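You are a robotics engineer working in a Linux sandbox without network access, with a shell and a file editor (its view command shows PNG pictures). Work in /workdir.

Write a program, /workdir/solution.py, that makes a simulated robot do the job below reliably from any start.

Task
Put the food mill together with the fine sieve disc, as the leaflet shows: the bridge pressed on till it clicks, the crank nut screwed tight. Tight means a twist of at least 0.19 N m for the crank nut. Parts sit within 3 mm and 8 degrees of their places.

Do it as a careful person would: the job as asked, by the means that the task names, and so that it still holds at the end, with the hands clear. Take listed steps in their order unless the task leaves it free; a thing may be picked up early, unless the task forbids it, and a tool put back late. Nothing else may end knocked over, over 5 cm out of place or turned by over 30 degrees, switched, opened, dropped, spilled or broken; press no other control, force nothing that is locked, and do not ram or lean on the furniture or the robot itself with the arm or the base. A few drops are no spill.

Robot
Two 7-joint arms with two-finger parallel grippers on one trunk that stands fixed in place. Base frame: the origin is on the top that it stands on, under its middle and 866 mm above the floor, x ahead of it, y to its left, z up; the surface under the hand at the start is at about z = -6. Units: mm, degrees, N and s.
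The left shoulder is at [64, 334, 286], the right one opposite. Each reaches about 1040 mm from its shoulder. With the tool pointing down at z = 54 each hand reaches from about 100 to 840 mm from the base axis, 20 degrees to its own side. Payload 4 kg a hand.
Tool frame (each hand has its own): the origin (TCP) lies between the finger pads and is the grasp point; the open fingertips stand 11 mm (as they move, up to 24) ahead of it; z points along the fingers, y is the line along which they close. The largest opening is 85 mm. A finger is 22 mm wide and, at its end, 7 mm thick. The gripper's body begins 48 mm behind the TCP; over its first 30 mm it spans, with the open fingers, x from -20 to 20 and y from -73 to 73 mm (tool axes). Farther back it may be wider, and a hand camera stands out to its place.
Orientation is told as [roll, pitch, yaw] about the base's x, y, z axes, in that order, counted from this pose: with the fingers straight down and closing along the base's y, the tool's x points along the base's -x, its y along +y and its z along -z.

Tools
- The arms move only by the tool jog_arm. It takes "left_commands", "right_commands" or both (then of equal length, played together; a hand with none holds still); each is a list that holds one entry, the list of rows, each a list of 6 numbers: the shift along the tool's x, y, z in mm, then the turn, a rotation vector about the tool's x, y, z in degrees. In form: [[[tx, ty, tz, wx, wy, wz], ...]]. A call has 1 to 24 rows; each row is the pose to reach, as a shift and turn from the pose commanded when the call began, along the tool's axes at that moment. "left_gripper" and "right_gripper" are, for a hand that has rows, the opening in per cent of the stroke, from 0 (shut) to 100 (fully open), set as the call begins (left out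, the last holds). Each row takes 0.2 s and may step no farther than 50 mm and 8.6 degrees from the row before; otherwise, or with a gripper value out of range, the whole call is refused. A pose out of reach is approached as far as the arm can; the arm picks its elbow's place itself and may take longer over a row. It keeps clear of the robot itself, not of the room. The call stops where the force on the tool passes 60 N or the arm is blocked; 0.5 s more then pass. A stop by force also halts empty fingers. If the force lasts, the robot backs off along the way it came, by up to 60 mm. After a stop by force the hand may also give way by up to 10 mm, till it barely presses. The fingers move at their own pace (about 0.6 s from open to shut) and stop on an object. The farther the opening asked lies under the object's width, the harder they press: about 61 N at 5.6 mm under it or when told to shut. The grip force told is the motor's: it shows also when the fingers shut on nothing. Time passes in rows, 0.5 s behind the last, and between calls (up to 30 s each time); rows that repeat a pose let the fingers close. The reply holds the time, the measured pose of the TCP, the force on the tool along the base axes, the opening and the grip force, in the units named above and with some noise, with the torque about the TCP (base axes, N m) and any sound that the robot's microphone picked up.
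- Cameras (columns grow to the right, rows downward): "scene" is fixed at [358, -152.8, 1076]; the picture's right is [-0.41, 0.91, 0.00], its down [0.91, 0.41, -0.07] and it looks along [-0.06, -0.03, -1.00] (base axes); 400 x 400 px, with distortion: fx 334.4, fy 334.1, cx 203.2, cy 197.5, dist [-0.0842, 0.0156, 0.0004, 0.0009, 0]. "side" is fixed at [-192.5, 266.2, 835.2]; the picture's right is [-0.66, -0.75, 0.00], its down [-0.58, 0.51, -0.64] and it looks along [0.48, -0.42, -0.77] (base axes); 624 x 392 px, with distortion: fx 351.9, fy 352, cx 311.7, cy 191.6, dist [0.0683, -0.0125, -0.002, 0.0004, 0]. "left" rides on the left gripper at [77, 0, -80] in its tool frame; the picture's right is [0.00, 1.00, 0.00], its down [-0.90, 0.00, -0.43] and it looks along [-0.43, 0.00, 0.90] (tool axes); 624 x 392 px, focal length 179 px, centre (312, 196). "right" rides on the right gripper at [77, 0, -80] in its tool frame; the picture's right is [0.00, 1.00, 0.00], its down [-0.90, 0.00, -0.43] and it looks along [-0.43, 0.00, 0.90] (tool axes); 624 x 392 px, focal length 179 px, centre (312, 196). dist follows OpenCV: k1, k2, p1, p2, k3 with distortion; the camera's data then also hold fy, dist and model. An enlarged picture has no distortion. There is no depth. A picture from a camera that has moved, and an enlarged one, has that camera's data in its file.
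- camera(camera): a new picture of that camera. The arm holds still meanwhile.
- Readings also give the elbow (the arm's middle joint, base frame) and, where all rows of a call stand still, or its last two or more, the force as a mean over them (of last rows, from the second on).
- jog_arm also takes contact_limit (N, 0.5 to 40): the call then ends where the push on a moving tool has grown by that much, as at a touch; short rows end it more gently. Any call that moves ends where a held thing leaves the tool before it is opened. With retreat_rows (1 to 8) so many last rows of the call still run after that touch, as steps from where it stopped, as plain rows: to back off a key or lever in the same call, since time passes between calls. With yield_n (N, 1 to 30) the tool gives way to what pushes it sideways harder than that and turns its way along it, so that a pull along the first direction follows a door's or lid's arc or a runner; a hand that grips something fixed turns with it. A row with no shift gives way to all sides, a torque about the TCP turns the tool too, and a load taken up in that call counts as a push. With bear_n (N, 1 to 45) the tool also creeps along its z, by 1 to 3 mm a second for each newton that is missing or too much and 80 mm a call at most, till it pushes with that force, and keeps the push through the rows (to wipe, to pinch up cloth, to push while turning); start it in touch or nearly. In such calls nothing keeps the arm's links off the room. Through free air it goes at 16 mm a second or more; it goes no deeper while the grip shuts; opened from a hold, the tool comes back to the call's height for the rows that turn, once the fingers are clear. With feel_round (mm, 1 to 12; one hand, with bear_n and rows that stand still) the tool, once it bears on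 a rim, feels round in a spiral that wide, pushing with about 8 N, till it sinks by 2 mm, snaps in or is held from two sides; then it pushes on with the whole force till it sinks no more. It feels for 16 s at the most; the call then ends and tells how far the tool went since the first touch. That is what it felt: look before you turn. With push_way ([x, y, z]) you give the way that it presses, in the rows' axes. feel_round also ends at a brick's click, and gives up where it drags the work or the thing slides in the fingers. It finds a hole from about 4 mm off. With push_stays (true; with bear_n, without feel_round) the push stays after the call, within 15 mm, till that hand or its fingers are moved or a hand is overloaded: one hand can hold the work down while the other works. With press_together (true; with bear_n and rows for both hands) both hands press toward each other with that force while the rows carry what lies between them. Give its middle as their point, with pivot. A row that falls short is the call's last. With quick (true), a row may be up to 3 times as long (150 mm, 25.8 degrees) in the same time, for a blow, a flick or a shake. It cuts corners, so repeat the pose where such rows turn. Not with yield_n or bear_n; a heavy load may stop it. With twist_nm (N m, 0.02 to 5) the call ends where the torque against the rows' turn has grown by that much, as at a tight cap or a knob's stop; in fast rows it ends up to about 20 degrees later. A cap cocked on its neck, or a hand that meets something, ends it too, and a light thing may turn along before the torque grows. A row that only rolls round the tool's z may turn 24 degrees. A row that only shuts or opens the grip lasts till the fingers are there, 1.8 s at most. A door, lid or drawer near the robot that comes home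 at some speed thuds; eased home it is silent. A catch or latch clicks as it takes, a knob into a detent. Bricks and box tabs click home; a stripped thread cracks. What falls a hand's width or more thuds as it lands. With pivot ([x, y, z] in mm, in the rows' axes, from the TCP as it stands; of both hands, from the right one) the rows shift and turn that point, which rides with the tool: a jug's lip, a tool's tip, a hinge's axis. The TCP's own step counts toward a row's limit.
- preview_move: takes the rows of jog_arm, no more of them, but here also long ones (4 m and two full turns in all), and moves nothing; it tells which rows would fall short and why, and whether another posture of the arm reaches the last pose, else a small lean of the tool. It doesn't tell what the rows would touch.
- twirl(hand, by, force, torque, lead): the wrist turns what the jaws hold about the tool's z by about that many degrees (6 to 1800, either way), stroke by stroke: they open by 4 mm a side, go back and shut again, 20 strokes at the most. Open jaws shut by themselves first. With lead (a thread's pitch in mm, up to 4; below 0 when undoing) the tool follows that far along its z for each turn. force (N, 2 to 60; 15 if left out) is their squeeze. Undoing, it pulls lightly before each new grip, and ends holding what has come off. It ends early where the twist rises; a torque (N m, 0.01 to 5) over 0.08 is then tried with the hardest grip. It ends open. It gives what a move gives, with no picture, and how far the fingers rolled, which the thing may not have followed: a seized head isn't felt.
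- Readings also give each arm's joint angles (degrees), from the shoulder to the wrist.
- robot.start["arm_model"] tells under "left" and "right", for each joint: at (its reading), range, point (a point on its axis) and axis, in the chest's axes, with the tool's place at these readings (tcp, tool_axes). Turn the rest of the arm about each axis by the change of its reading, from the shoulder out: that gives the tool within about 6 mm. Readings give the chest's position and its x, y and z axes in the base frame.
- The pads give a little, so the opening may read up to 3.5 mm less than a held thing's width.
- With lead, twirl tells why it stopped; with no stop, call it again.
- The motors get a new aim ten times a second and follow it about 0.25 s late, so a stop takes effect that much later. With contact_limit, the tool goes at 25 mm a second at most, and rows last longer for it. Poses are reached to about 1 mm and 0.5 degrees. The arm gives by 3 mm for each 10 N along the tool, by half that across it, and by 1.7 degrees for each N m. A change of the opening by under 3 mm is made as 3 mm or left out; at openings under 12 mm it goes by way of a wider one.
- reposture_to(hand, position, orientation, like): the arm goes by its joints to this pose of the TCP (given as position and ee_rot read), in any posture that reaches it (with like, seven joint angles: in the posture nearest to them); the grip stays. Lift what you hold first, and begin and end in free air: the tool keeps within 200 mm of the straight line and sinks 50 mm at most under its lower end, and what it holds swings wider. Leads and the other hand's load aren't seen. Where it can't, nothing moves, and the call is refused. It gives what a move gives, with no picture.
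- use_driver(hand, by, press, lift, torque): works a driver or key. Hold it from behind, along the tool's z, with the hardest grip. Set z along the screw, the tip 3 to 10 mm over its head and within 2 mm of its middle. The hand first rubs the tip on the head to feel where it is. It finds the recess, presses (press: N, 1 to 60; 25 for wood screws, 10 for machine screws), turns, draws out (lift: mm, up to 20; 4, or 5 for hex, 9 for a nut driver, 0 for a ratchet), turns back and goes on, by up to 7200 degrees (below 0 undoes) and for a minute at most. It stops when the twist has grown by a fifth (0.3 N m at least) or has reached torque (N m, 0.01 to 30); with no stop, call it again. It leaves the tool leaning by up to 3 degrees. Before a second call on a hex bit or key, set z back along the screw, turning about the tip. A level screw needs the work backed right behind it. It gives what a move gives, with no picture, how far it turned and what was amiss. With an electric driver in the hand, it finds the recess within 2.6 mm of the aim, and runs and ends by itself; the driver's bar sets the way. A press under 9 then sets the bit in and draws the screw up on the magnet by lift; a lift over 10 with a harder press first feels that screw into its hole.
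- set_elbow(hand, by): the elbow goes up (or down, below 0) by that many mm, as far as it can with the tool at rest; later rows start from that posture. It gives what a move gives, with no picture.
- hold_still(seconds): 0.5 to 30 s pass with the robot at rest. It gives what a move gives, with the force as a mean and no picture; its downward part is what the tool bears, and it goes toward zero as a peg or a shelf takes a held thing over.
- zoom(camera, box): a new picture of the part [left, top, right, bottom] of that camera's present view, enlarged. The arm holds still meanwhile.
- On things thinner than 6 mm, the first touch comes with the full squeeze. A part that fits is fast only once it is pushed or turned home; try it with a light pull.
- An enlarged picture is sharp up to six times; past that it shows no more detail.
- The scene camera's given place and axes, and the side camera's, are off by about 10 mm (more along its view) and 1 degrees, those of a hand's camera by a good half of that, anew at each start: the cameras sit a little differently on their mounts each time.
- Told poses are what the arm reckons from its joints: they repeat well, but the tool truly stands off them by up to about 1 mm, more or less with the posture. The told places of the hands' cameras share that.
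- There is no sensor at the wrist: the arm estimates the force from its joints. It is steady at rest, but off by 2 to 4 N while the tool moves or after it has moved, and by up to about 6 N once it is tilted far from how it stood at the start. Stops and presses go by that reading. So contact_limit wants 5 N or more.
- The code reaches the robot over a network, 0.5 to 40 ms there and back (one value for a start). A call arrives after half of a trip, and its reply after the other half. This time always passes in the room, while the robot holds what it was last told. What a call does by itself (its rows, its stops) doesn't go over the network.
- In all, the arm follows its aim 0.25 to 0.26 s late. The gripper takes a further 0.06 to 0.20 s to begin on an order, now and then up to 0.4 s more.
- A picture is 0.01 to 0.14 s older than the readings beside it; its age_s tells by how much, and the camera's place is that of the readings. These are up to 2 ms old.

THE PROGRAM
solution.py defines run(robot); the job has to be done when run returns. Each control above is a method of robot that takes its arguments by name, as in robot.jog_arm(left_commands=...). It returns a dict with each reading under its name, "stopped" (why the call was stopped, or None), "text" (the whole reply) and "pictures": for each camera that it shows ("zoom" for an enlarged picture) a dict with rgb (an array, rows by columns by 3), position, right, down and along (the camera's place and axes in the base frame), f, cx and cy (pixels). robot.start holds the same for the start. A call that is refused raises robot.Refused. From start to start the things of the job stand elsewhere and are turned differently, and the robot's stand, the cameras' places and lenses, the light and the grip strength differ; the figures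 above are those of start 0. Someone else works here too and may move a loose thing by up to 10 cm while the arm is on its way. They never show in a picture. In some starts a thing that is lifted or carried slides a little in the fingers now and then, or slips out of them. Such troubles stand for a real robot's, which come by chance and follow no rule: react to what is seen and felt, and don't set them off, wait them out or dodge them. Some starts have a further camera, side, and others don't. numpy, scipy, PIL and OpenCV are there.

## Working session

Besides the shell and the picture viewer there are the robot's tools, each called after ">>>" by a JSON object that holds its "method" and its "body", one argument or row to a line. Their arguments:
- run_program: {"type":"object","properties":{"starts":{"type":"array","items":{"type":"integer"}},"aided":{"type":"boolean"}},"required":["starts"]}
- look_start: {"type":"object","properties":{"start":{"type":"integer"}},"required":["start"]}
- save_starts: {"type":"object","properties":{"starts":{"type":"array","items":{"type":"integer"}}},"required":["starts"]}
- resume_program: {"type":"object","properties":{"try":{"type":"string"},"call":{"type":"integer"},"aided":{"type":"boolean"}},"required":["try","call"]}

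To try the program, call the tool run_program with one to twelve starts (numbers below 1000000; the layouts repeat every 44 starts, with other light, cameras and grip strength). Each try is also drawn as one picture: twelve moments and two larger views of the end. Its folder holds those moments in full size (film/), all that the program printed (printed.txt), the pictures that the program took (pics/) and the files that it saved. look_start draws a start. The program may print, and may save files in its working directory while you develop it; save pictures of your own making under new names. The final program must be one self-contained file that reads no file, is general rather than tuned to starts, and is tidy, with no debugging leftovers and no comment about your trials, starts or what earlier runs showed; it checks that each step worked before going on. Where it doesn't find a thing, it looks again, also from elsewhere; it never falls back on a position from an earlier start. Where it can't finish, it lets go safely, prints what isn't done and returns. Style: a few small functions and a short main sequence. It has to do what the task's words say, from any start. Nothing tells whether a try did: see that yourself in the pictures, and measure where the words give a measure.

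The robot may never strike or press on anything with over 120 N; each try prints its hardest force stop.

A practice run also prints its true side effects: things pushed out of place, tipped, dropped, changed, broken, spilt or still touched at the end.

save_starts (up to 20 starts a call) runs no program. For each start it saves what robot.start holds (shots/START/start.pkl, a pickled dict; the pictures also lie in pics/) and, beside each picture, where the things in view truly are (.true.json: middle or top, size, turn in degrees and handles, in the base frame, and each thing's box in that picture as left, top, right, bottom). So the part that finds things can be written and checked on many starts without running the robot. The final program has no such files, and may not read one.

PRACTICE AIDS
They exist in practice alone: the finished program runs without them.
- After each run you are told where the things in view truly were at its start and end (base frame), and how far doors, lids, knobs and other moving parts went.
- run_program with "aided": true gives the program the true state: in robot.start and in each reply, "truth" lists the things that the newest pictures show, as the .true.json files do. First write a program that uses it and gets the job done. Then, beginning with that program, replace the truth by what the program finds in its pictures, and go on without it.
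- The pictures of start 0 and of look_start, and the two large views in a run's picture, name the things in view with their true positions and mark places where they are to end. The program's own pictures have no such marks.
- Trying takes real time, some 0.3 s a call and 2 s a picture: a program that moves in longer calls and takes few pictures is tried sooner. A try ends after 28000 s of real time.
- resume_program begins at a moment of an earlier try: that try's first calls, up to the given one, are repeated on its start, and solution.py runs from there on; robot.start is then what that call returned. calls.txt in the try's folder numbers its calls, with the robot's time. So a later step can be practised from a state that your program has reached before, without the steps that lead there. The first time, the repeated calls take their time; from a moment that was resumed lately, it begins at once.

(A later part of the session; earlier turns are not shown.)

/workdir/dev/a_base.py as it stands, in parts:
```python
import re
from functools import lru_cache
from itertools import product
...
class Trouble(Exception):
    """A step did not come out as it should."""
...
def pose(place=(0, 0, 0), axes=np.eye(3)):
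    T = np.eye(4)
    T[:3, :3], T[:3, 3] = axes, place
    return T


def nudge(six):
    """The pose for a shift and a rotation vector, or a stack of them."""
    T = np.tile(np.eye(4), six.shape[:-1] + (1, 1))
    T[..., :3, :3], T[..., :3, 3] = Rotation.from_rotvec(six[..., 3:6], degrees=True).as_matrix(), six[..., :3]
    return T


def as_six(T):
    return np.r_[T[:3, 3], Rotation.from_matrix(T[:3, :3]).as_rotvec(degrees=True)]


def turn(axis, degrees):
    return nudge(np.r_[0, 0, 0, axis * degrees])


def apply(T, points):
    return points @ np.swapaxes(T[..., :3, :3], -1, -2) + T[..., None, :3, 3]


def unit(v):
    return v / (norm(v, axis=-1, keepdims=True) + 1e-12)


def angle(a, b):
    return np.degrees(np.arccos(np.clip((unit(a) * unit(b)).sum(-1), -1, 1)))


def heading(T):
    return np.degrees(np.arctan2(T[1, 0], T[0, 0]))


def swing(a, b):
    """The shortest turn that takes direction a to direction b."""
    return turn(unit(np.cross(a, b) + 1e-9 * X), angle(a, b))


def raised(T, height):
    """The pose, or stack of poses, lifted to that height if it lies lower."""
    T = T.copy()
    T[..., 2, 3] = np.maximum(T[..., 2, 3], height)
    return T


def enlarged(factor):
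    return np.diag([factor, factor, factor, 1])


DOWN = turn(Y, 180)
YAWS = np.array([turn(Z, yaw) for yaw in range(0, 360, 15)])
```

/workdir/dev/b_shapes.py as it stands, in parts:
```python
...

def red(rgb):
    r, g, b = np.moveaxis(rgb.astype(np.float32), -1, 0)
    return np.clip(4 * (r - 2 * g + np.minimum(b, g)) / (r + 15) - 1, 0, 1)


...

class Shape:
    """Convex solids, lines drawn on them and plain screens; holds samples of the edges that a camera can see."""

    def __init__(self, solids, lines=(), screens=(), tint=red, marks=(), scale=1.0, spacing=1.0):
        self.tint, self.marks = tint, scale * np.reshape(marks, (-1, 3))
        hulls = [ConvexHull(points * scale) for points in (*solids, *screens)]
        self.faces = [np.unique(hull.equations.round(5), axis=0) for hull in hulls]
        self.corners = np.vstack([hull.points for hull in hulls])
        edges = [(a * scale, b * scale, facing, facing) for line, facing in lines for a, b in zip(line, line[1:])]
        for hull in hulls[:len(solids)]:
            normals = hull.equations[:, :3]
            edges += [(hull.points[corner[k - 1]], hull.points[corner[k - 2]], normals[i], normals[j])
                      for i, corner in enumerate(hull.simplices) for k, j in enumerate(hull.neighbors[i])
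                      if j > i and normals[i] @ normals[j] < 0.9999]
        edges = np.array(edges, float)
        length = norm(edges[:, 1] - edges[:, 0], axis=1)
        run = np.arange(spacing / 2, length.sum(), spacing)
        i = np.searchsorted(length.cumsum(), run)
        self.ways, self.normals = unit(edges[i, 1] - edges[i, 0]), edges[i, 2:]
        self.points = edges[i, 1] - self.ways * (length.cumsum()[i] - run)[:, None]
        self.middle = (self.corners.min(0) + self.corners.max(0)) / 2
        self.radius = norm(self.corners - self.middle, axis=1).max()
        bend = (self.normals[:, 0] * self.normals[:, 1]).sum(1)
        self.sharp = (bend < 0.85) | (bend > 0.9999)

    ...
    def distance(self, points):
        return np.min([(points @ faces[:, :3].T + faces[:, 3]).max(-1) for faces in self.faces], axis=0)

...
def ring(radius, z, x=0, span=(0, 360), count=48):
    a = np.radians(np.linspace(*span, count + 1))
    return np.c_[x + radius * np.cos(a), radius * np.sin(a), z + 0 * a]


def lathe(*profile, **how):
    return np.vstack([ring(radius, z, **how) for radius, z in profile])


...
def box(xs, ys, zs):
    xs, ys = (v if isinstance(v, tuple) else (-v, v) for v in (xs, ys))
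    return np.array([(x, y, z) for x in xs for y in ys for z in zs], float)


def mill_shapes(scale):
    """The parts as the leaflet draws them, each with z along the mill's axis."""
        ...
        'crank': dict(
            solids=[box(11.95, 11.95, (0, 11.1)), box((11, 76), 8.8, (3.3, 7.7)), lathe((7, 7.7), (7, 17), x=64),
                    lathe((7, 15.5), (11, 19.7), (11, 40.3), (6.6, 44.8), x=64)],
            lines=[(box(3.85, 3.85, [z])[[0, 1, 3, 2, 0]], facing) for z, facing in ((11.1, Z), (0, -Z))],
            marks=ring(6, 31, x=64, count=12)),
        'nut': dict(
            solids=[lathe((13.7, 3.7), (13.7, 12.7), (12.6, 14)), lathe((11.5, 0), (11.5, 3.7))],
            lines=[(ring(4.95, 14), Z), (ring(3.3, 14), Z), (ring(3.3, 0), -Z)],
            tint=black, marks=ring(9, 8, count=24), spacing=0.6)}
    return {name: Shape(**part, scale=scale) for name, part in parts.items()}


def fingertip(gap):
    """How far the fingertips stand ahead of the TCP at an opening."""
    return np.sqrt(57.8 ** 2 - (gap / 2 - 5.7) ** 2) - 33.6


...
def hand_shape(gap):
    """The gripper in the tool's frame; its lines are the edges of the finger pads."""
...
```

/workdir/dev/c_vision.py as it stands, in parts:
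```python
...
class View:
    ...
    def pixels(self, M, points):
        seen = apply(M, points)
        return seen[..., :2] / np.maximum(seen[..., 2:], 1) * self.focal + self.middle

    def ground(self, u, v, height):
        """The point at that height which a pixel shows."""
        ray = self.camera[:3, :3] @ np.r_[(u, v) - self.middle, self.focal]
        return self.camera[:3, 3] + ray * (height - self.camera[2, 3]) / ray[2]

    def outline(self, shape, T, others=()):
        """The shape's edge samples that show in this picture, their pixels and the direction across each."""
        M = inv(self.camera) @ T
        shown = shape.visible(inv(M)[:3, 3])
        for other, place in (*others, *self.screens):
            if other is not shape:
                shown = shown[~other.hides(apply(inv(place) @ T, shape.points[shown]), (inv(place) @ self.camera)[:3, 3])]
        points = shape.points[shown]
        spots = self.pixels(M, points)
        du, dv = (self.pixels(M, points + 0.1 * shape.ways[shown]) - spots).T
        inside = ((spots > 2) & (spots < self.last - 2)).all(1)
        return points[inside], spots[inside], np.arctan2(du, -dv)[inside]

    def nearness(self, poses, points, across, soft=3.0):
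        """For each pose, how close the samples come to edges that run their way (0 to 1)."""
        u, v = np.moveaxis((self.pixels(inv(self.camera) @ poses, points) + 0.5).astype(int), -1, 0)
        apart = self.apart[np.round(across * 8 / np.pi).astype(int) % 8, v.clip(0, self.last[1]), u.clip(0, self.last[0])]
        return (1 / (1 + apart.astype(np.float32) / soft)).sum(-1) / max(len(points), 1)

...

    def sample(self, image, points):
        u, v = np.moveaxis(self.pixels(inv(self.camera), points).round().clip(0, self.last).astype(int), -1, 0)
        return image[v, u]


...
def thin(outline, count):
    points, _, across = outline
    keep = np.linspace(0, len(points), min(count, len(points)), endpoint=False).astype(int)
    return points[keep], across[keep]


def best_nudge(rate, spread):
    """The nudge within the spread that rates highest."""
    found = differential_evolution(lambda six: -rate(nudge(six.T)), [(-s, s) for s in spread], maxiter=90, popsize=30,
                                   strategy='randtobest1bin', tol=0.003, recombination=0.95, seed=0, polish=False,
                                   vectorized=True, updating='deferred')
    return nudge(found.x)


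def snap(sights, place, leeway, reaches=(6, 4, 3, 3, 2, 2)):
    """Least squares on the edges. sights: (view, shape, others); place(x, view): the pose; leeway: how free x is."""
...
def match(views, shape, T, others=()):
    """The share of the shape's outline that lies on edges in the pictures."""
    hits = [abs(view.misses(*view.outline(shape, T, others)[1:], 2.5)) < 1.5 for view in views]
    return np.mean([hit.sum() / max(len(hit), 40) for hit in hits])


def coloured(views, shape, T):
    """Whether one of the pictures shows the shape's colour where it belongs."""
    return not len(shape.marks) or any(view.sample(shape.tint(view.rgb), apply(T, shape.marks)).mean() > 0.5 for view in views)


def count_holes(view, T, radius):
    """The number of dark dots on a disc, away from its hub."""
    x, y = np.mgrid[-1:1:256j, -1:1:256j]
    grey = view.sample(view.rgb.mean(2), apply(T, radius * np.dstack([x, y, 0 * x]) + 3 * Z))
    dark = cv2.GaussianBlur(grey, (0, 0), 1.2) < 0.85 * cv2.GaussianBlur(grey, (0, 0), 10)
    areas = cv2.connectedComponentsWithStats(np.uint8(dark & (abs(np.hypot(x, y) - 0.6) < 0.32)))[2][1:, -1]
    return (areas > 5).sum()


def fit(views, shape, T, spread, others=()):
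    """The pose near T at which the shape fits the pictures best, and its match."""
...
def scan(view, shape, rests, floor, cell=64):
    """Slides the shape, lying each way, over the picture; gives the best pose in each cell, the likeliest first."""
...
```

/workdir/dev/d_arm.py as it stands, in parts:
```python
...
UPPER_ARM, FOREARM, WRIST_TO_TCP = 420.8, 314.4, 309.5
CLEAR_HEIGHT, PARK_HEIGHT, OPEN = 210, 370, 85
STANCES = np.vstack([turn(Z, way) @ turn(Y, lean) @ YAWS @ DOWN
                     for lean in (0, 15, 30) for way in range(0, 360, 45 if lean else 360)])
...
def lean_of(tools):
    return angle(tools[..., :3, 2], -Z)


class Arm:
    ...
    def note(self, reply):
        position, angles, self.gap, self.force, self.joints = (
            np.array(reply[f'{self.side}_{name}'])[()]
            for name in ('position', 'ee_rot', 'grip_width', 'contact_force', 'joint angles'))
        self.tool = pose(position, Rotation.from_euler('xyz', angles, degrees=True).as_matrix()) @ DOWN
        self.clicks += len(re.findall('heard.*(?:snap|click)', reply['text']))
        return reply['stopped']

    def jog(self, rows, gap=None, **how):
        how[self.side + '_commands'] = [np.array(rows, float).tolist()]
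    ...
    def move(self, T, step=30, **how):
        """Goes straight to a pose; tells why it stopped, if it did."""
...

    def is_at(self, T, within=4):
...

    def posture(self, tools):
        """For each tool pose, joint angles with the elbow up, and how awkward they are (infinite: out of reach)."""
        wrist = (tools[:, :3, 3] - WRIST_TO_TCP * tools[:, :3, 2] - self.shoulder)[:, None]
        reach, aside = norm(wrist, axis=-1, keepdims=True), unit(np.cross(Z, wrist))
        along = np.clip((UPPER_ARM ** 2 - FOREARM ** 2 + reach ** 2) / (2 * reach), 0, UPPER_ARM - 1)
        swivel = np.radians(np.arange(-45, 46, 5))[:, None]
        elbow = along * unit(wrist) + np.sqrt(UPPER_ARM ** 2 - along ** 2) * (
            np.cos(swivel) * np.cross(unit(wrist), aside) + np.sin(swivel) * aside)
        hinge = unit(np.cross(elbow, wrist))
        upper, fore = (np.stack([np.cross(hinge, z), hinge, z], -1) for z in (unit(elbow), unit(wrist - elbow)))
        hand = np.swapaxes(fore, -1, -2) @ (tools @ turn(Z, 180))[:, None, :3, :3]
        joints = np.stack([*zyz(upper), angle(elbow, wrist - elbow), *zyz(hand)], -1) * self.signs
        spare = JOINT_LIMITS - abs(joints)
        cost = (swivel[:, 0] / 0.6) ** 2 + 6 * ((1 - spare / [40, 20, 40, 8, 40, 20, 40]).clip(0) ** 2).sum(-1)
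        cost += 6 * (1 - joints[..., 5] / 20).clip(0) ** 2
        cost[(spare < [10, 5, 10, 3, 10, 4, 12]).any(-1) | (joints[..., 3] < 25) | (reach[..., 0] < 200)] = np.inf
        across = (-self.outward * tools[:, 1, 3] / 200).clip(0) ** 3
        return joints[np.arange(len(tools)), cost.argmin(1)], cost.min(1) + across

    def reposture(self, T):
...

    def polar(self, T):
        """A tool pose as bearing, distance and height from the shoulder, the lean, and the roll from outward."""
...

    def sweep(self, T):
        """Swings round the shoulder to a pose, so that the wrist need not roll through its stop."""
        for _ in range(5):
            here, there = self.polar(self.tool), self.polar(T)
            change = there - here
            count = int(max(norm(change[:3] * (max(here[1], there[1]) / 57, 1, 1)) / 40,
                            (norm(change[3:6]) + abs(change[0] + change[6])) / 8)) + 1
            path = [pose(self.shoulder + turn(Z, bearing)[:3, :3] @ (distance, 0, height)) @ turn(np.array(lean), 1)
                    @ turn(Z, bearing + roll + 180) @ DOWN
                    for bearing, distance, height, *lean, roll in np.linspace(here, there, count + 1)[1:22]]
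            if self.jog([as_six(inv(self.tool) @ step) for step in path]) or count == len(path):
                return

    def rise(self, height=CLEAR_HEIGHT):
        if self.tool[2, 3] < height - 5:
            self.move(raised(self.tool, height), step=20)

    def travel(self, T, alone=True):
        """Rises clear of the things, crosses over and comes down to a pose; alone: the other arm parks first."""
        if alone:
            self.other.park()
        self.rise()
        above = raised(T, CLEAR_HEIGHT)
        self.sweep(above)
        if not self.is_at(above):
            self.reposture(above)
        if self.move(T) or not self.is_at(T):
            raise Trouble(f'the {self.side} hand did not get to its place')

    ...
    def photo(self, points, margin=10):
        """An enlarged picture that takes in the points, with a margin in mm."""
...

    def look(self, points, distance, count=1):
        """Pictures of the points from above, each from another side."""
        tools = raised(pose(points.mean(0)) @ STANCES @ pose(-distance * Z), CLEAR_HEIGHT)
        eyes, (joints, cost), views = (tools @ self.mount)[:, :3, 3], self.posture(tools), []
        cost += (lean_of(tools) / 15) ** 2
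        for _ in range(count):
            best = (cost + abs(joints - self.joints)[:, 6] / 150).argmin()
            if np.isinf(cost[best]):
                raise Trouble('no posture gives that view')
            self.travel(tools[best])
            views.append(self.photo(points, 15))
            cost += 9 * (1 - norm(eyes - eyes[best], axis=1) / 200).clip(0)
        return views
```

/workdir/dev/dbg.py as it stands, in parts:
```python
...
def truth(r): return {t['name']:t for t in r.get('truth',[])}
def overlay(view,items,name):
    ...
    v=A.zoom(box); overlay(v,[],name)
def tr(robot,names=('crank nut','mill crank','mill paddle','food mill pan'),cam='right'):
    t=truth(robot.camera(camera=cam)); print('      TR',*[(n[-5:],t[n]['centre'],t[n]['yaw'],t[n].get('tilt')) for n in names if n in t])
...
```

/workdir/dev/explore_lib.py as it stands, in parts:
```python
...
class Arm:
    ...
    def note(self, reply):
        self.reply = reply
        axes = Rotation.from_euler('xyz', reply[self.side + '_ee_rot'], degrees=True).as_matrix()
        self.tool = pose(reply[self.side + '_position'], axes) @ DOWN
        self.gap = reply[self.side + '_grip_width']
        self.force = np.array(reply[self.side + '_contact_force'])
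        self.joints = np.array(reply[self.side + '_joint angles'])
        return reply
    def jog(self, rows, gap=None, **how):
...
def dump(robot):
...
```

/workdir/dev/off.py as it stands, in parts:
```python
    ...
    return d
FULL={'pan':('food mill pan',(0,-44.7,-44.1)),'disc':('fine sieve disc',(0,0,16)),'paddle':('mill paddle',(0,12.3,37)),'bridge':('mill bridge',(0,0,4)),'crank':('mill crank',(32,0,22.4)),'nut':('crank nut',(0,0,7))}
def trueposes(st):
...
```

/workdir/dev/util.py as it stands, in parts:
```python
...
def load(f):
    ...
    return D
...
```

```bash
cd /workdir && python3 - <<'E'
s=open('/workdir/dev/b_shapes.py').read()
a=s.index("def red(rgb)");b=s.index("class Shape:")
s=s[:a]+s[b:]
s=s.replace("tint=red, marks=(), scale=1.0, spacing=1.0):\n        self.tint, self.marks = tint, scale * np.reshape(marks, (-1, 3))","reds=(), scale=1.0, spacing=1.0):\n        self.reds = scale * np.reshape(reds, (-1, 3))")
s=s.replace(",\n            tint=black, marks=ring(9, 8, count=24), spacing=0.6)",", spacing=0.6)").replace("marks=","reds=")
open('/workdir/dev/b_shapes.py','w').write(s)
s=open('/workdir/dev/c_vision.py').read()
a=s.index("def coloured(");b=s.index("def count_holes")
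s=s[:a]+'''def redness(view):
    r, g, b = np.moveaxis(view.rgb.astype(np.float32), -1, 0)
    return np.clip(4 * (r - 2 * g + np.minimum(b, g)) / (r + 15) - 1, 0, 1)


def blackness(view, places):
    """How much darker than all round it a spot of the nut's size is at each place."""
    light = np.log(cv2.GaussianBlur(2.0 * view.rgb.max(2) - view.rgb.min(2), (0, 0), 1) + 20)
    inner, outer = (view.sample(light, places[..., None, :] + ring(r, 0, count=20)[1:]) for r in (7, 21))
    return np.percentile(outer, [5, 20], axis=-1).mean(0) - np.percentile(inner, 60, axis=-1)


'''+s[b:]
s=s.replace("shape.tint(view.rgb)","redness(view)").replace("shape.marks","shape.reds")
s+='''

def black_spots(view, height):
    """The places in the picture that may be the nut."""
    grid = view.ground(*view.last / 2, height) + np.dstack(np.mgrid[-300:300:2.5, -300:300:2.5, :1])
    dark = blackness(view, grid)
    peaks = (dark == cv2.dilate(dark, np.ones((15, 15)))) & (dark > 0.3)
    return zip(grid[peaks], dark[peaks])
'''
open('/workdir/dev/c_vision.py','w').write(s)

s=open('/workdir/dev/d_arm.py').read()
s=s.replace("CLEAR_HEIGHT, PARK_HEIGHT, OPEN = 210, 370, 85","COLUMNS = np.array([[0, 0], [60, 330], [60, -330]])\nCLEAR_HEIGHT, LOOK_HEIGHT, PARK_HEIGHT, OPEN = 210, 310, 370, 85")
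s=s.replace('''        across = (-self.outward * tools[:, 1, 3] / 200).clip(0) ** 3
''','''        hand = apply(tools, np.array([[0, 0, -100], [55, 0, -130], [40, 0, -300]]))
        cost[(norm(hand[:, :, None, :2] - COLUMNS, axis=-1) < 105).any((1, 2))] = np.inf
        across = (-self.outward * tools[:, 1, 3] / 200).clip(0) ** 3
''')
s=s.replace('''        return reply['stopped']

    def jog''','''        self.reply = reply
        if self.load and self.gap < 6:
            self.load = []
            raise Trouble('it slipped out of the fingers')
        return reply['stopped']

    def jog''')
a=s.index("    def sweep(");b=s.index("    def rise(")
s=s[:a]+'''    def route(self, T):
        """Steps that swing round the shoulder to a pose, so that the wrist need not roll through its stop."""
        here, there = self.polar(self.tool), self.polar(T)
        change = there - here
        count = int(max(norm(change[:3] * (max(here[1], there[1]) / 57, 1, 1)) / 40,
                        (norm(change[3:6]) + abs(change[0] + change[6])) / 8)) + 1
        return np.array([pose(self.shoulder + turn(Z, bearing)[:3, :3] @ (distance, 0, height))
                         @ nudge(np.r_[0, 0, 0, lean]) @ turn(Z, bearing + roll + 180) @ DOWN
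                         for bearing, distance, height, *lean, roll in np.linspace(here, there, count + 1)[1:]])

    def sweep(self, T):
        for _ in range(5):
            steps = self.route(T)
            if self.jog([as_six(inv(self.tool) @ step) for step in steps[:21]]) or len(steps) <= 21:
                return

'''+s[b:]
s=s.replace('''        self.sweep(above)
        if not''','''        if np.isinf(self.posture(self.route(above))[1][2:]).any():
            self.sweep(self.berth)
        self.sweep(above)
        if not''')
a=s.index("    def look(")
s=s[:a]+'''    def stances(self, point):
        """Poses from which the camera looks down on the point, and how awkward each is."""
        tools = raised(pose(point) @ STANCES @ pose((point[2] - LOOK_HEIGHT) * Z), LOOK_HEIGHT)
        joints, cost = self.posture(tools)
        beyond = ((tools @ self.mount)[:, 0, 3] - point[0] - 60).clip(0)
        return tools, cost + (lean_of(tools) / 15) ** 2 + abs(joints - self.joints)[:, 6] / 150 + beyond / 20

    def look(self, points, count=1):
        """Pictures of the points from above, each from another side."""
        (tools, cost), views = self.stances((points.min(0) + points.max(0)) / 2), []
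        if np.isinf(cost.min()):
            raise Trouble('no posture gives that view')
        eyes = (tools @ self.mount)[:, :3, 3]
        for _ in range(count):
            self.travel(tools[cost.argmin()])
            if not self.load:
                self.grip(OPEN)
            views.append(self.photo(points, 15))
            cost += 12 * (1 - norm(eyes - eyes[cost.argmin()], axis=1) / 230).clip(0)
        return views
'''
open('/workdir/dev/d_arm.py','w').write(s)
s=open('/workdir/dev/a_base.py').read()
s=s.replace("from functools","from collections import namedtuple\nfrom functools")
open('/workdir/dev/a_base.py','w').write(s)
E
cat > dev/e_scene.py <<'E'


# ---------------------------------------------------------------- finding the parts

Part = namedtuple('Part', 'title round tilt seat entry grips')
Grip = namedtuple('Grip', 'x width tips yaws')
PARTS = {  # tilt: how far it may lie off upright; seat: its height over the rim; entry: how far it slides to the seat
    'pan': Part('pan', False, 0, 0, 0, []),
    'disc': Part('fine sieve disc', True, 45, -72, 20, [Grip(0, 22, 5, YAWS)]),
    'paddle': Part('paddle', False, 135, -56, 16, [Grip(0, 15, 32, YAWS)]),
    'bridge': Part('bridge', False, 23, 0, 30, [Grip(0, 26, -5, YAWS[::12])]),
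    'crank': Part('crank', False, 180, 10, 20, [Grip(0, 24, 0.5, YAWS[::12]), Grip(64, 22, 20, YAWS)]),
    'nut': Part('crank nut', True, 180, 26.8, 4, [Grip(0, 27, 2.5, YAWS)])}
BOARD = 12


def tilts(most, is_round, step=22.5):
    """Directions spread evenly from straight up to that tilt."""
    return [(turn(Z, way) @ turn(Y, tilt))[:3, 2] for tilt in np.arange(0, most + 1, step) for way in np.linspace(
        0, 360, 1 if is_round else max(1, round(360 / step * np.sin(np.radians(tilt)))), endpoint=False)]


class Scene:
    """The two arms, the mill's size, where its parts were last seen and which of them are fitted."""

    def __init__(self, robot):
        self.robot = robot
        self.arms = self.left, self.right = Arm(robot, 'left'), Arm(robot, 'right')
        self.left.other, self.right.other = self.right, self.left
        self.at, self.fitted, self.survey, self.focus = {}, [], [], np.array([350.0, 0, 0])
        self.scale, self.table = 0.96, 0
        self.shapes = mill_shapes(self.scale)

    def mill(self, without=None):
        return [(self.shapes[name], self.at[name]) for name in self.fitted if name != without]

    def record(self, name, T):
        """Notes a part's pose; what is fitted goes with the pan."""
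        if name == 'pan':
            self.at.update({other: T @ inv(self.at['pan']) @ self.at[other] for other in self.fitted})
        self.at[name] = T

    def look(self, points, count=1):
        arm = min(self.arms, key=lambda a: a.stances(points.mean(0))[1].min() + 20 * len(a.load) + 2 * a.is_at(a.berth))
        return arm.look(points, count)

    def look_over(self, *places):
        return [self.look(ring(170, 0) + (x, y, 0))[0] for x, y, *_ in places]

    def look_everywhere(self, shift=0):
        self.survey = self.look_over(*[(x + shift, y + shift) for y in (440, 220, 0, -220, -440) for x in (180, 380)])
        return self.survey

    def rating(self, name, views, T):
        """The match of a part at a pose, or 0 if it lacks the part's holes or colour."""
        shape = self.shapes[name]
        if name == 'disc':
            likely = max(count_holes(view, T, shape.radius) for view in views) > 130
        elif name == 'nut':
            likely = min(blackness(view, T[:3] @ (*shape.middle, 1)) for view in views) > 0.25
        else:
            likely = name == 'paddle' or max(view.sample(redness(view), apply(T, shape.reds)).mean() for view in views) > 0.4
        return likely * match(views, shape, T, self.mill(name))

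    def sightings(self, name, views, tilt):
        """The likeliest few poses of a part in pictures of the table."""
        part, shape, found = PARTS[name], self.shapes[name], []
        rests = shape.rests(tilts(min(tilt, part.tilt), part.round))
        for view in views:
            if name == 'nut':
                found += [(0.6 + min(dark, 1) / 3, pose(spot - shape.middle)) for spot, dark in black_spots(view, self.table + 13)]
                continue
            for T in scan(view, shape, rests, self.table + (25 if name == 'pan' else BOARD))[:4]:
                T = fit([view], shape, T, leeway(name, 8, 15, 12), self.mill(name))[0]
                found.append((self.rating(name, [view], T) * view.frames(apply(T, shape.points)).mean() ** 0.5, T))
        best = []
        for score, T in sorted(found, key=lambda item: norm(item[1][:2, 3] - self.focus[:2]) / 4000 - item[0]):
            if score > 0.5 and 0 < T[0, 3] < 600 and all(norm(T[:2, 3] - other[:2, 3]) > 25 for other in best):
                best.append(T)
        return best[:4]

    def guesses(self, name):
        """Where a part may be: where it was, near the last trouble, in the survey, then in a new one from elsewhere."""
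        if name in self.at:
            yield self.at[name]
            yield from self.sightings(name, self.look_over(self.focus), 180)
        else:
            yield from self.sightings(name, self.survey or self.look_everywhere(), 45)
        yield from self.sightings(name, self.look_everywhere(-25), 180)

    def measure(self, name, guess):
        """Looks at a guessed pose from two sides and notes the true one; tells whether the part is there."""
        shape = self.shapes[name]
        views, middle = self.look(apply(guess, shape.corners), 2), pose(shape.middle)
        starts = [guess @ middle @ swing(Z, up) @ inv(middle) for up in tilts(180 * (name == 'nut'), False, 45)]
        T, _ = max((fit(views, shape, T, leeway(name, 10, 14, 22), self.mill(name)) for T in starts), key=lambda f: f[1])
        T, _ = fit(views, shape, T, leeway(name, 3, 4, 6), self.mill(name))
        if self.rating(name, views, T) < (0.45 if name == 'nut' else 0.6):
            return False
        self.record(name, T)
        self.views = views
        return True

    def find(self, name):
        if not any(self.measure(name, guess) for guess in self.guesses(name)):
            raise Trouble(f'the {PARTS[name].title} is nowhere to be seen')

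    def still_there(self, arm, name):
        """Refines a part's pose by one picture from where the hand is; tells whether it has stayed about there."""
        shape = self.shapes[name]
        view = arm.photo(apply(self.at[name], shape.corners[shape.corners[:, 1] > -85]), 8)
        T, score = fit([view], shape, self.at[name], [5, 5, 0.3, 0.1, 0.1, 4], self.mill(name))
        if score > 0.5:
            self.record(name, T)
        return score > 0.5

    def calibrate(self, arm, fingers, guess):
        """Fits the camera's mount, the pan's pose and the mill's size at once; tells whether it is the pan."""
        pan = self.shapes['pan']
        views = arm.look(apply(guess, pan.corners), 3)
        T, _ = fit(views, pan, guess, leeway('pan', 12, 20, 6))

        def place(x, view):
            thing = pose() if view in fingers else inv(view.tool) @ T @ nudge(x[6:12]) @ enlarged(1 + x[12] / 100)
            return view.tool @ nudge(x[:6]) @ thing
        x = snap([(view, hand_shape(view.gap), ()) for view in fingers] + [(view, pan, ()) for view in views], place,
                 [5, 5, 5, 1, 1, 1, 5, 5, 5, 0.03, 0.03, 2, 3], (12, 12, 8, 8, 6, 6, 4, 4, 3, 3, 2, 2))
        if np.mean([match([view], pan, place(x, view)) for view in views]) < 0.6:
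            return False
        arm.mount, self.scale = inv(nudge(x[:6])) @ arm.mount, self.scale * (1 + x[12] / 100)
        self.shapes, self.at['pan'], self.fitted = mill_shapes(self.scale), T @ nudge(x[6:12]), ['pan']
        self.table = self.at['pan'][2, 3] - 100.3 * self.scale
        return True


def leeway(name, aside, up, degrees):
    tip = 0.05 if name == 'pan' else degrees
    return [aside, aside, up, tip, tip, degrees]


def sight_fingers(arm):
    """Takes the arm out of the way and corrects its camera's mount by pictures of its own fingers."""
    arm.rise(PARK_HEIGHT)
    arm.reposture(arm.berth)
    views = []
    for gap in (10, 50, OPEN):
        arm.grip(gap)
        views.append(arm.photo(apply(arm.tool, hand_shape(arm.gap).points), 14))
    samples = [(view, *thin(view.outline(hand_shape(view.gap), view.tool), 150)) for view in views]
    arm.mount = inv(best_nudge(lambda N: sum(view.nearness(view.tool @ N, *sample) for view, *sample in samples),
                               [16, 16, 16, 2, 2, 2])) @ arm.mount
    return views


def get_bearings(scene):
    fingers = [sight_fingers(arm) for arm in scene.arms]
    for guess in scene.guesses('pan'):
        if scene.calibrate(scene.right, fingers[1], guess) and scene.calibrate(scene.left, fingers[0], scene.at['pan']):
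            return
    raise Trouble('the pan is nowhere to be seen')
E
python3 - <<'E'
s=open('/workdir/dev/c_vision.py').read()
s=s.replace('''    def sample(self''','''    def frames(self, points):
        spots = self.pixels(inv(self.camera), points)
        return ((spots > 2) & (spots < self.last - 2)).all(-1)

    def sample(self''').replace("inside = ((spots > 2) & (spots < self.last - 2)).all(1)","inside = self.frames(apply(T, points))")
open('/workdir/dev/c_vision.py','w').write(s)
E
cat > dev/f_task.py <<'E'


# ---------------------------------------------------------------- handling the parts

CRANK_HEADING = 68  # where the crank points while the left hand holds its knob
Plan = namedtuple('Plan', 'arm grip width goal to_seat')


def upright(place, degrees):
    return pose(place) @ turn(Z, degrees)


def seats(scene, name):
    """The poses in which a part sits right, going by the parts that are fitted."""
    pan, s = scene.at['pan'], scene.scale
    guide, height = {'crank': ('paddle', 76), 'nut': ('crank', 11)}.get(name, ('pan', 0))
    place = (*scene.at[guide][:2] @ (0, 0, height * s, 1), pan[2, 3] + PARTS[name].seat * s)
    if name == 'paddle':
        return upright(place, CRANK_HEADING - 90)[None]
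    if name == 'crank':
        return upright(place, heading(scene.at['paddle']) + 90)[None]
    return upright(place, heading(pan)) @ YAWS[::12 if name == 'bridge' else 3]


def is_seated(scene, name, T, within=2.5):
    errors = np.array([as_six(inv(seat) @ T) for seat in seats(scene, name)])
    square = name not in ('bridge', 'crank') or abs(errors[:, 5]).min() < 10
    return square and norm(errors[0, :3]) < within and angle(T[:3, 2], Z) < 8


def free_spot(scene, name):
    """A plain patch of the table near a part, to set it down on."""
    shape, here = scene.shapes[name], scene.focus
    view, = scene.look_over(here)
    spots = np.mgrid[-120:121:8, -120:121:8, :1].reshape(3, -1).T + (*here[:2], scene.table + BOARD / 2)
    room = view.sample(view.apart.min(0), spots).clip(max=shape.radius + 15) * view.frames(spots)
    crowded = norm((spots - scene.at['pan'][:3, 3])[:, :2], axis=1) < 160 + shape.radius
    return spots[(room - 0.1 * norm((spots - here)[:, :2], axis=1) - 100 * crowded).argmax()]


def grips(scene, name):
    """The tool's poses in a part's frame that grip it, the widths there and how much each is disliked."""
    s, found = scene.scale, []
    for grip, pitch, lift in product(PARTS[name].grips, range(-60, 61, 15), (0, 2, 6)):
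        sine = np.sin(np.radians(pitch))
        tips = pose((-5 * sine, 0, grip.tips * s + lift + 11 * abs(sine))) @ turn(Y, pitch) @ DOWN
        found += [(pose(grip.x * s * X) @ yaw @ tips @ pose(-fingertip(grip.width * s) * Z), grip.width * s,
                   lift / 2 + grip.x / 8) for yaw in grip.yaws]
    return map(np.array, zip(*found))


def has_room(scene, tool, gap, floor):
    """Whether the hand stays off the mill, the top under it and low things round about."""
    hand = hand_shape(round(gap))
    heights = apply(tool, hand.corners)[:, 2] - floor
    mill = np.vstack([apply(inv(tool) @ T, shape.points[::3]) for shape, T in scene.mill()])
    return (heights > np.where(hand.corners[:, 2] > -85, 0.5, 40)).all() and hand.distance(mill).min() > 1


def clutter(views, tools, widths):
    """How unlike in colour the patches are that the open fingers come down on."""
    patches = np.array([apply(tool, box(11, (-half - 14, -half - 4, half + 4, half + 14), [20]))
                        for tool, half in zip(tools, widths / 2)])
    colours = [view.sample(cv2.blur(view.rgb, (5, 5)), patches) + 10.0 for view in views]
    return np.mean([unit(colour).std(1).sum(-1) for colour in colours], axis=0)


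def plan(scene, name, goals, to_seat):
    """The easiest arm and grip that take a part to one of the goals, if there is any."""
    T, (holds, widths, dislike) = scene.at[name], grips(scene, name)
    floor = min(apply(T, scene.shapes[name].corners)[:, 2].min(), scene.table + BOARD)
    takes, puts = T @ holds, (goals[:, None] @ holds).reshape(-1, 4, 4)
    dislike = dislike + 15 * clutter(scene.views, takes, widths) * (name == 'nut')
    dislike = dislike + sum(8 * (takes[:, :3, 1] @ way) ** 8 for way in scene.blocked)

    def effort(arm, tools, ease, most):
        return (arm.posture(tools)[1] + arm.posture(raised(tools @ pose(-70 * Z), CLEAR_HEIGHT))[1] / 2
                + np.where(lean_of(tools) < most, (lean_of(tools) / ease) ** 2, np.inf))
    cost = np.array([dislike + effort(arm, takes, 30, 58)
                     + effort(arm, puts, *((12, 33) if to_seat else (30, 58))).reshape(len(goals), -1) for arm in scene.arms])
    for a, g, k in zip(*np.unravel_index(cost.argsort(None)[:np.isfinite(cost).sum()], cost.shape)):
        if (has_room(scene, takes[k], widths[k], floor) and has_room(scene, takes[k], widths[k] + 14, floor)
                and has_room(scene, goals[g] @ holds[k], widths[k] + 8, scene.table + BOARD / 2)):
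            return Plan(scene.arms[a], holds[k], widths[k], goals[g], to_seat)


def choose(scene, name):
    """A plan to the part's seat; failing that, one that sets it down the right way up, or the nut on its side."""
    best = plan(scene, name, seats(scene, name), True)
    for rest in scene.shapes[name].rests([Z, X] if name == 'nut' else [Z]):
        best = best or plan(scene, name, pose(free_spot(scene, name)) @ YAWS[::3] @ rest, False)
    if not best:
        raise Trouble('no hand can take it as it lies')
    return best


def check_load(arm):
    """Sees how the held part sits in the fingers now."""
    (shape, held), = arm.load
    view = arm.photo(apply(arm.tool @ held, shape.corners), 8)
    fits = [fit([view], shape, view.tool @ held, [k] * 6) for k in (4, 12)]
    T, score = fits[int(fits[1][1] > fits[0][1] + 0.08)]
    if score < 0.4:
        raise Trouble('it does not sit right in the fingers')
    arm.load = [(shape, inv(view.tool) @ T)]


def pick(scene, name, plan):
    arm = plan.arm
    arm.grip(plan.width + 14)
    arm.travel(scene.at[name] @ plan.grip @ pose(-70 * Z))
    if not scene.still_there(arm, name):
        raise Trouble('it has been moved')
    target = scene.at[name] @ plan.grip
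    arm.move(target, step=5, contact_limit=8)
    if not arm.is_at(target, 2.5):
        scene.blocked.append(target[:3, 1])
        raise Trouble('something is in the way of the fingers')
    arm.grip(plan.width + 3)
    arm.grip(0)
    if abs(arm.gap - plan.width) > 3:
        raise Trouble('the fingers missed it')
    arm.load = [(scene.shapes[name], inv(plan.grip))]
    arm.move(pose(30 * Z) @ arm.tool, step=5)
    check_load(arm)


def let_go(arm):
    arm.load = []
    arm.grip(min(arm.gap + 9, OPEN))
    if arm.tool[2, 3] < CLEAR_HEIGHT:
        arm.move(arm.tool @ pose(-60 * Z), step=10)


def carrying(arm, goal, height):
    """The tool's pose that holds the load at a height over its goal."""
    return pose(height * Z) @ goal @ inv(arm.load[0][1])


def set_down(scene, name, arm, goal):
    arm.travel(carrying(arm, goal, 40))
    arm.move(carrying(arm, goal, -15), step=3, contact_limit=6)
    scene.at[name] = arm.tool @ arm.load[0][1]
    let_go(arm)


def lower(arm, goal, entry):
    """Lowers the load into its seat, feeling for the way in if it lands on an edge; tells how high it stays."""
    for height in sorted({entry + 3, min(entry + 3, 14)}, reverse=True):
        for _ in range(3):
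            if arm.is_at(carrying(arm, goal, height), 0.6) or arm.move(carrying(arm, goal, height), 3, contact_limit=6):
                break
    arm.move(carrying(arm, goal, -3), step=1.5, contact_limit=6)
    for _ in range(3):
        high = (arm.tool - carrying(arm, goal, 0))[2, 3]
        if high < 2:
            break
        arm.jog(np.zeros((4, 6)), bear_n=8, feel_round=3, push_way=(-arm.tool[2, :3]).tolist())
    return high


def insert(scene, name, plan):
    arm, seat, entry = plan.arm, inv(scene.at['pan']) @ plan.goal, PARTS[name].entry * scene.scale
    arm.travel(raised(carrying(arm, plan.goal, 0), CLEAR_HEIGHT))
    for _ in range(4):
        check_load(arm)
        if not scene.still_there(arm, 'pan'):
            scene.focus = scene.at['pan'][:3, 3]
            scene.find('pan')
            arm.travel(raised(carrying(arm, scene.at['pan'] @ seat, 0), CLEAR_HEIGHT))
        arm.move(carrying(arm, scene.at['pan'] @ seat, entry + 12), step=10, contact_limit=10)
        check_load(arm)
        scene.still_there(arm, 'pan')
        if abs(lower(arm, scene.at['pan'] @ seat, entry)) < 2:
            scene.at[name] = scene.at['pan'] @ seat
            return
        arm.move(carrying(arm, scene.at['pan'] @ seat, entry + 12), step=5)
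    raise Trouble('it does not go into its seat')


def press_home(arm, clicks):
    """Presses the held bridge down, harder each time, till it clicks."""
    for force in (10, 15, 22, 30):
        if arm.clicks == clicks:
            arm.jog(np.zeros((8, 6)), bear_n=force, push_way=(-arm.tool[2, :3]).tolist())
    if arm.clicks == clicks:
        raise Trouble('it did not click')


def review(scene, name):
    """Looks at the mill from two sides and checks that the part sits right."""
    views = scene.look(apply(scene.at['pan'], lathe((95, 0), (50, -72))), 2)
    for part in dict.fromkeys(scene.fitted + [name]):
        others = scene.mill(part) + [(scene.shapes[name], scene.at[name])]
        T, score = fit(views, scene.shapes[part], scene.at[part], leeway(part, 4, 2, 8), others)
        scene.record(part, T)
    if score < 0.45 or not is_seated(scene, name, T):
        raise Trouble('it does not sit right')


def put_on(scene, name):
    for _ in range(3):
        scene.find(name)
        scene.focus = scene.at[name][:3, 3]
        if is_seated(scene, name, scene.at[name]):
            break
        plan = choose(scene, name)
        pick(scene, name, plan)
        if plan.to_seat:
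            clicks = plan.arm.clicks
            insert(scene, name, plan)
            if name == 'bridge':
                press_home(plan.arm, clicks)
            let_go(plan.arm)
            break
        set_down(scene, name, plan.arm, plan.goal)
    review(scene, name)
    scene.fitted.append(name)
    scene.blocked = []
E
sed -i 's/self.scale, self.table = 0.96, 0/self.scale, self.table, self.views, self.blocked = 0.96, 0, [], []/' dev/e_scene.py
cat > dev/dbg2.py <<'E'

# ---- tracing (dev only)
import traceback
def fmt(T): return '%s up%s h%.1f'%(T[:3,3].round(1),(T[:2,2]*57.3).round(1) if T[2,2]>.9 else T[:3,2].round(2),heading(T))
def now(): return '[%5.0f #%d]'%(LAST['reply']['time_s'],LAST.get('calls',0))
def nameof(shape): return next((k for k,v in LAST['scene'].shapes.items() if v is shape),'?')
def wrap(owner,name,after=None,before=None):
    f=owner[name] if isinstance(owner,dict) else getattr(owner,name)
    def g(*a,**k):
        if before: before(*a,**k)
        r=f(*a,**k)
        if after: after(r,*a,**k)
        return r
    if isinstance(owner,dict): owner[name]=g
    else: setattr(owner,name,g)
G_=globals()
class Count:
    def __init__(s,r): s.r=r; s.start=r.start; s.Refused=r.Refused
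    def __getattr__(s,n):
        def f(**k):
            LAST['calls']=LAST.get('calls',0)+1
            o=getattr(s.r,n)(**k)
            for l in o['text'].split('\n'):
                if 'heard' in l or 'reach' in l or ('stopped' in l and 'as much as was asked' not in l) or 'feel_round' in k and not l.startswith(('left_','right_','chest','time_s')): print('   >>>',now(),n,l[:170])
            if o.get('truth'): LAST['truth']={**LAST.get('truth',{}),**truth(o)}
            return o
        return f
def _scene(r,self,robot): LAST['scene']=self
wrap(Scene,'__init__',_scene)
def _view(r,v,arm,picture):
    v.no=LAST.get('calls',0); sc=LAST.get('scene')
    if sc:
        with open('views.pkl','ab') as f: pickle.dump(dict(no=v.no,side=arm.side,gap=arm.gap,mount=arm.mount,load=[(nameof(s),T) for s,T in arm.load],scale=sc.scale,at=dict(sc.at),fitted=list(sc.fitted),by=[x.name for x in traceback.extract_stack()[-9:] if x.name!='g']),f)
wrap(View,'__init__',_view)
def _fit(r,views,shape,T,spread,others=()):
    by=[x.name for x in traceback.extract_stack()[:-1] if x.name not in('g','<listcomp>')][-1]
    LAST['fit']=(views,shape,r,others)
    if by in('sightings','<genexpr>'): return
    print('   fit',now(),by,nameof(shape),'%.2f'%r[1],fmt(r[0]),'d',as_six(inv(T)@r[0]).round(1))
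    if by!='review' or nameof(shape) not in LAST['scene'].fitted[:-1]:
        cv2.imwrite('ov%03d_%s_%s.jpg'%(views[-1].no,by,nameof(shape)),np.hstack([overlay(v,[(shape,r[0],others)],None) for v in views]))
wrap(G_,'fit',_fit)
wrap(Scene,'sightings',lambda r,s,n,views,t:print(now(),'sightings',n,len(views),t,[np.int32(T[:3,3]).tolist() for T in r]))
wrap(Scene,'measure',lambda r,s,n,g:print(now(),'measure',n,r,*([[round(float(blackness(v,LAST['fit'][2][0][:3]@(0,0,7,1))),2) for v in LAST['fit'][0]]] if n=='nut' else [[count_holes(v,LAST['fit'][2][0],s.shapes[n].radius) for v in LAST['fit'][0]]] if n=='disc' else [])))
wrap(Scene,'calibrate',lambda r,s,a,f,g:print(now(),'calibrate',a.side,r,'scale %.3f'%s.scale,'table %.1f'%s.table,'mount',as_six(inv(a.told_mount)@a.mount),fmt(s.at['pan']) if r else '',[round(match([v],hand_shape(v.gap),v.tool),2) for v in f]))
wrap(G_,'plan',lambda r,s,n,goals,ts:print(now(),'plan',n,ts,r and (r.arm.side,r.grip[:3,3].round(1),'lean %.0f/%.0f'%(lean_of(s.at[n]@r.grip),lean_of(r.goal@r.grip)),fmt(r.goal))))
wrap(G_,'pick',lambda r,s,n,p:print(now(),'picked',n,p.arm.gap,'of %.1f'%p.width,'slid',as_six(p.grip@p.arm.load[0][1]).round(1)))
wrap(G_,'lower',lambda r,a,goal,e:print(now(),'lowered %.1f'%r,'off',as_six(inv(goal)@a.tool@a.load[0][1]).round(1),'F',a.force))
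wrap(G_,'review',lambda r,s,n:print(now(),'REVIEWED',n))
def _tr(self,*a): print(now(),'TROUBLE',*a,[x.name for x in traceback.extract_stack()[-9:-1] if x.name!='g']); Exception.__init__(self,*a)
Trouble.__init__=_tr
if 'run' in G_:
    _run=run
    def run(robot):
        t0=time.process_time(); _run(Count(robot)); print('cpu %.0f'%(time.process_time()-t0))
E
cat > tmp/main1.py <<'E'
def run(robot):
    scene=Scene(robot);get_bearings(scene)
    for n in ('disc','paddle','bridge','crank','nut'):
        try: put_on(scene,n)
        except Trouble: return
E
cat > dev/mk.sh <<'E'
#!/bin/bash
# traced build: mk.sh [main file]
cd /workdir; cat dev/a_base.py dev/b_shapes.py dev/c_vision.py dev/d_arm.py dev/e_scene.py dev/f_task.py "${@:-dev/g_main.py}" dev/dbg.py dev/dbg2.py > solution.py; python3 -m pyflakes solution.py 2>/dev/null | grep -i "undefined"; python3 -c "import ast;ast.parse(open('solution.py').read())"
E
bash dev/mk.sh tmp/main1.py
```

```text
(no output)
```

>>> {"method": "run_program", "body": {
  "starts": [0]
}}

```text
start 0: the program ran to its end; ended at 524 s after 280 calls; force stops 0; side effects: none; picture: runs/022_start0/film.png
truly, at the start (base frame, mm): food mill pan middle [346.0, -70.0, 47.0], turned -81.0 degrees; fine sieve disc middle [168.0, 180.0, 21.0], turned -136.0 degrees; mill paddle middle [335.0, -265.0, 48.0], turned -50.0 degrees; mill crank middle [391.0, -415.0, 36.0], turned -80.0 degrees; mill bridge middle [470.0, -335.0, 20.0], turned -80.0 degrees; crank nut middle [261.0, -474.0, 13.0], turned 109.0 degrees; nutcracker lever middle [655.0, 117.0, 189.0], turned to -0.0 degrees (shut 0.0, open 62.0); food mill leaflet middle [619.0, -178.0, 126.0], turned -81.0 degrees; hazelnut cup middle [376.0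, -571.0, 31.0], turned -111.0 degrees; food mill right board middle [384.0, -351.0, 15.0], turned -80.0 degrees
truly, at the end (base frame, mm): food mill pan middle [346.0, -70.0, 47.0], turned -81.0 degrees; fine sieve disc middle [390.0, -63.0, 36.0], turned 85.0 degrees; mill paddle middle [394.0, -52.0, 72.0], turned -24.0 degrees; mill crank middle [403.0, -34.0, 120.0], turned 67.0 degrees; mill bridge middle [389.0, -63.0, 94.0], turned -81.0 degrees; crank nut middle [390.0, -63.0, 123.0], turned -116.0 degrees; food mill leaflet middle [619.0, -178.0, 126.0], turned -81.0 degrees; citrus press lever middle [624.0, 374.0, 319.0], turned to -0.0 degrees (shut 0.0, open 65.0); spinner lid middle [579.0, 652.0, 153.0], turned to -0.0 degrees (shut 0.0, open 100.0); raclette pan middle [291.0, 576.0, 5.0], turned 9.0 degrees; food mill right board middle [385.0, -350.0, 15.0], turned -80.0 degrees; nutcracker lever middle [655.0, 117.0, 189.0], turned to -0.0 degrees (shut 0.0, open 62.0); raclette pan middle [387.0, 591.0, 5.0], turned 9.0 degrees; raclette pan middle [194.0, 560.0, 5.0], turned 9.0 degrees; juice glass middle [212.0, 359.0, 37.0], turned 99.0 degrees; spinner basket middle [580.0, 652.0, 76.0], turned to -0.0 degrees (shut 0.0, open 360.0)
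truly, parts that move: nutcracker lever turns from 0 (shut) to 62 (open) degrees: -0 at the start, -0 to -0 on the way, -0 at the end; citrus press lever turns from 0 (shut) to 65 (open) degrees: -0 at the start, -0 to -0 on the way, -0 at the end; spinner lid turns from 0 (shut) to 100 (open) degrees: -0 at the start, -0 to -0 on the way, -0 at the end; spinner basket turns from 0 (shut) to 360 (open) degrees: -0 at the start, -0 to -0 on the way, -0 at the end; salad spinner crank turns from 0 (shut) to 360 (open) degrees: -0 at the start, -0 to -0 on the way, -0 at the end; nut mill crank turns from 0 (shut) to 360 (open) degrees: 0 at the start, 0 to 0 on the way, 0 at the end
h67.8 d [ 0.5  0.3  2.1  4.4  4.6 -1.4]
[  438 #235] REVIEWED crank
[  438 #235] sightings nut 10 45 [[317, -265, -1], [259, -470, -1], [580, -146, -1], [377, -392, -1]]
   fit [  450 #241] measure nut 0.13 [ 313.3 -292.2    2.6] up[0.88 0.47 0.02] h-59.8 d [ 2.  -3.3 -0.3  0.6  2.3 -2.7]
[  450 #241] measure nut False [-0.31, -0.26]
   fit [  467 #247] measure nut 0.69 [ 262.3 -473.7    5.4] up[-0.8 -0.3] h-1.8 d [-0.   0.1 -0.   0.4  0.1  0.8]
[  467 #247] measure nut True [0.98, 0.91]
[  467 #247] plan nut True ('right', array([ 4.7, -1.3, 28.2]), 'lean 14/15', '[390.1 -63.3 115. ] up[0. 0.] h144.1')
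   fit [  481 #251] still_there nut 0.72 [ 261.1 -473.1    5.4] up[-0.8 -0.3] h0.0 d [-1.2  0.6 -0.   0.   0.1  1.8]
   fit [  490 #256] check_load nut 0.70 [ 260.8 -472.3   35. ] up[ 0.3 -0.1] h-0.7 d [-0.2  0.  -0.8 -0.4  0.9 -0.9]
   fit [  490 #256] check_load nut 0.70 [ 260.8 -472.3   35. ] up[ 0.3 -0.1] h5.6 d [-0.2  0.  -0.8 -0.4  0.9  5.4]
[  490 #256] picked nut 26.5 of 26.1 slid [-0.2  0.  -0.8 -0.4  0.9 -0.9]
   fit [  499 #261] check_load nut 0.65 [390.3 -63.3 181.1] up[-0.   0.1] h147.7 d [ 0.1 -0.1  0.   0.1  0.1  3.7]
   fit [  499 #261] check_load nut 0.65 [390.4 -63.4 181. ] up[-0.   0.1] h146.6 d [ 0.1 -0.1 -0.   0.1  0.1  2.6]
   fit [  499 #262] still_there pan 0.90 [389.2 -63.9  89.4] up[-0.  -0.1] h-80.9 d [ 0.5  0.1  0.2 -0.   0.1  0. ]
   fit [  502 #264] check_load nut 0.65 [390.6 -63.9 131.3] up[-0.1 -0.3] h146.4 d [-0.   0.  -0.   0.1 -0.   2.3]
   fit [  502 #264] check_load nut 0.65 [390.6 -63.9 131.3] up[-0.1 -0.3] h147.2 d [-0.   0.  -0.   0.1 -0.   3.1]
   fit [  502 #265] still_there pan 0.91 [389.2 -64.   89.6] up[ 0.  -0.1] h-80.9 d [ 0.1 -0.   0.3 -0.  -0.  -0. ]
[  508 #269] lowered -0.5 off [ 0.2 -0.1 -0.5 -0.2  0.1 -0.1] F [ 2.9 -1.3  2.3]
   fit [  524 #280] review pan 0.89 [389.  -63.3  88.9] up[ 0. -0.] h-80.9 d [-0.7 -0.1 -0.7 -0.  -0.   0.1]
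   fit [  524 #280] review disc 0.80 [389.6 -61.8  22.7] up[-2.1 -5.1] h61.2 d [0.4 0.6 1.6 2.7 2.7 0.3]
   fit [  524 #280] review paddle 0.96 [389.  -62.5  34.4] up[-0.5 -0.9] h-23.5 d [-0.4  0.9 -1.   1.5 -0.2 -1. ]
   fit [  524 #280] review bridge 0.94 [388.7 -63.2  88.9] up[1.6 0.6] h99.3 d [-0.   0.3 -0.4  3.1 -0.1 -0.1]
   fit [  524 #280] review crank 0.80 [388.8 -62.4  98.9] up[5.2 1. ] h67.0 d [ 1.2  0.5 -1.9 -0.1 -1.8 -0.8]
   fit [  524 #280] review nut 0.76 [389.  -62.8 115.7] up[0.8 0.9] h140.2 d [ 1.6 -0.1  0.2  1.2 -0.  -3.9]
[  524 #280] REVIEWED nut
cpu 102
```

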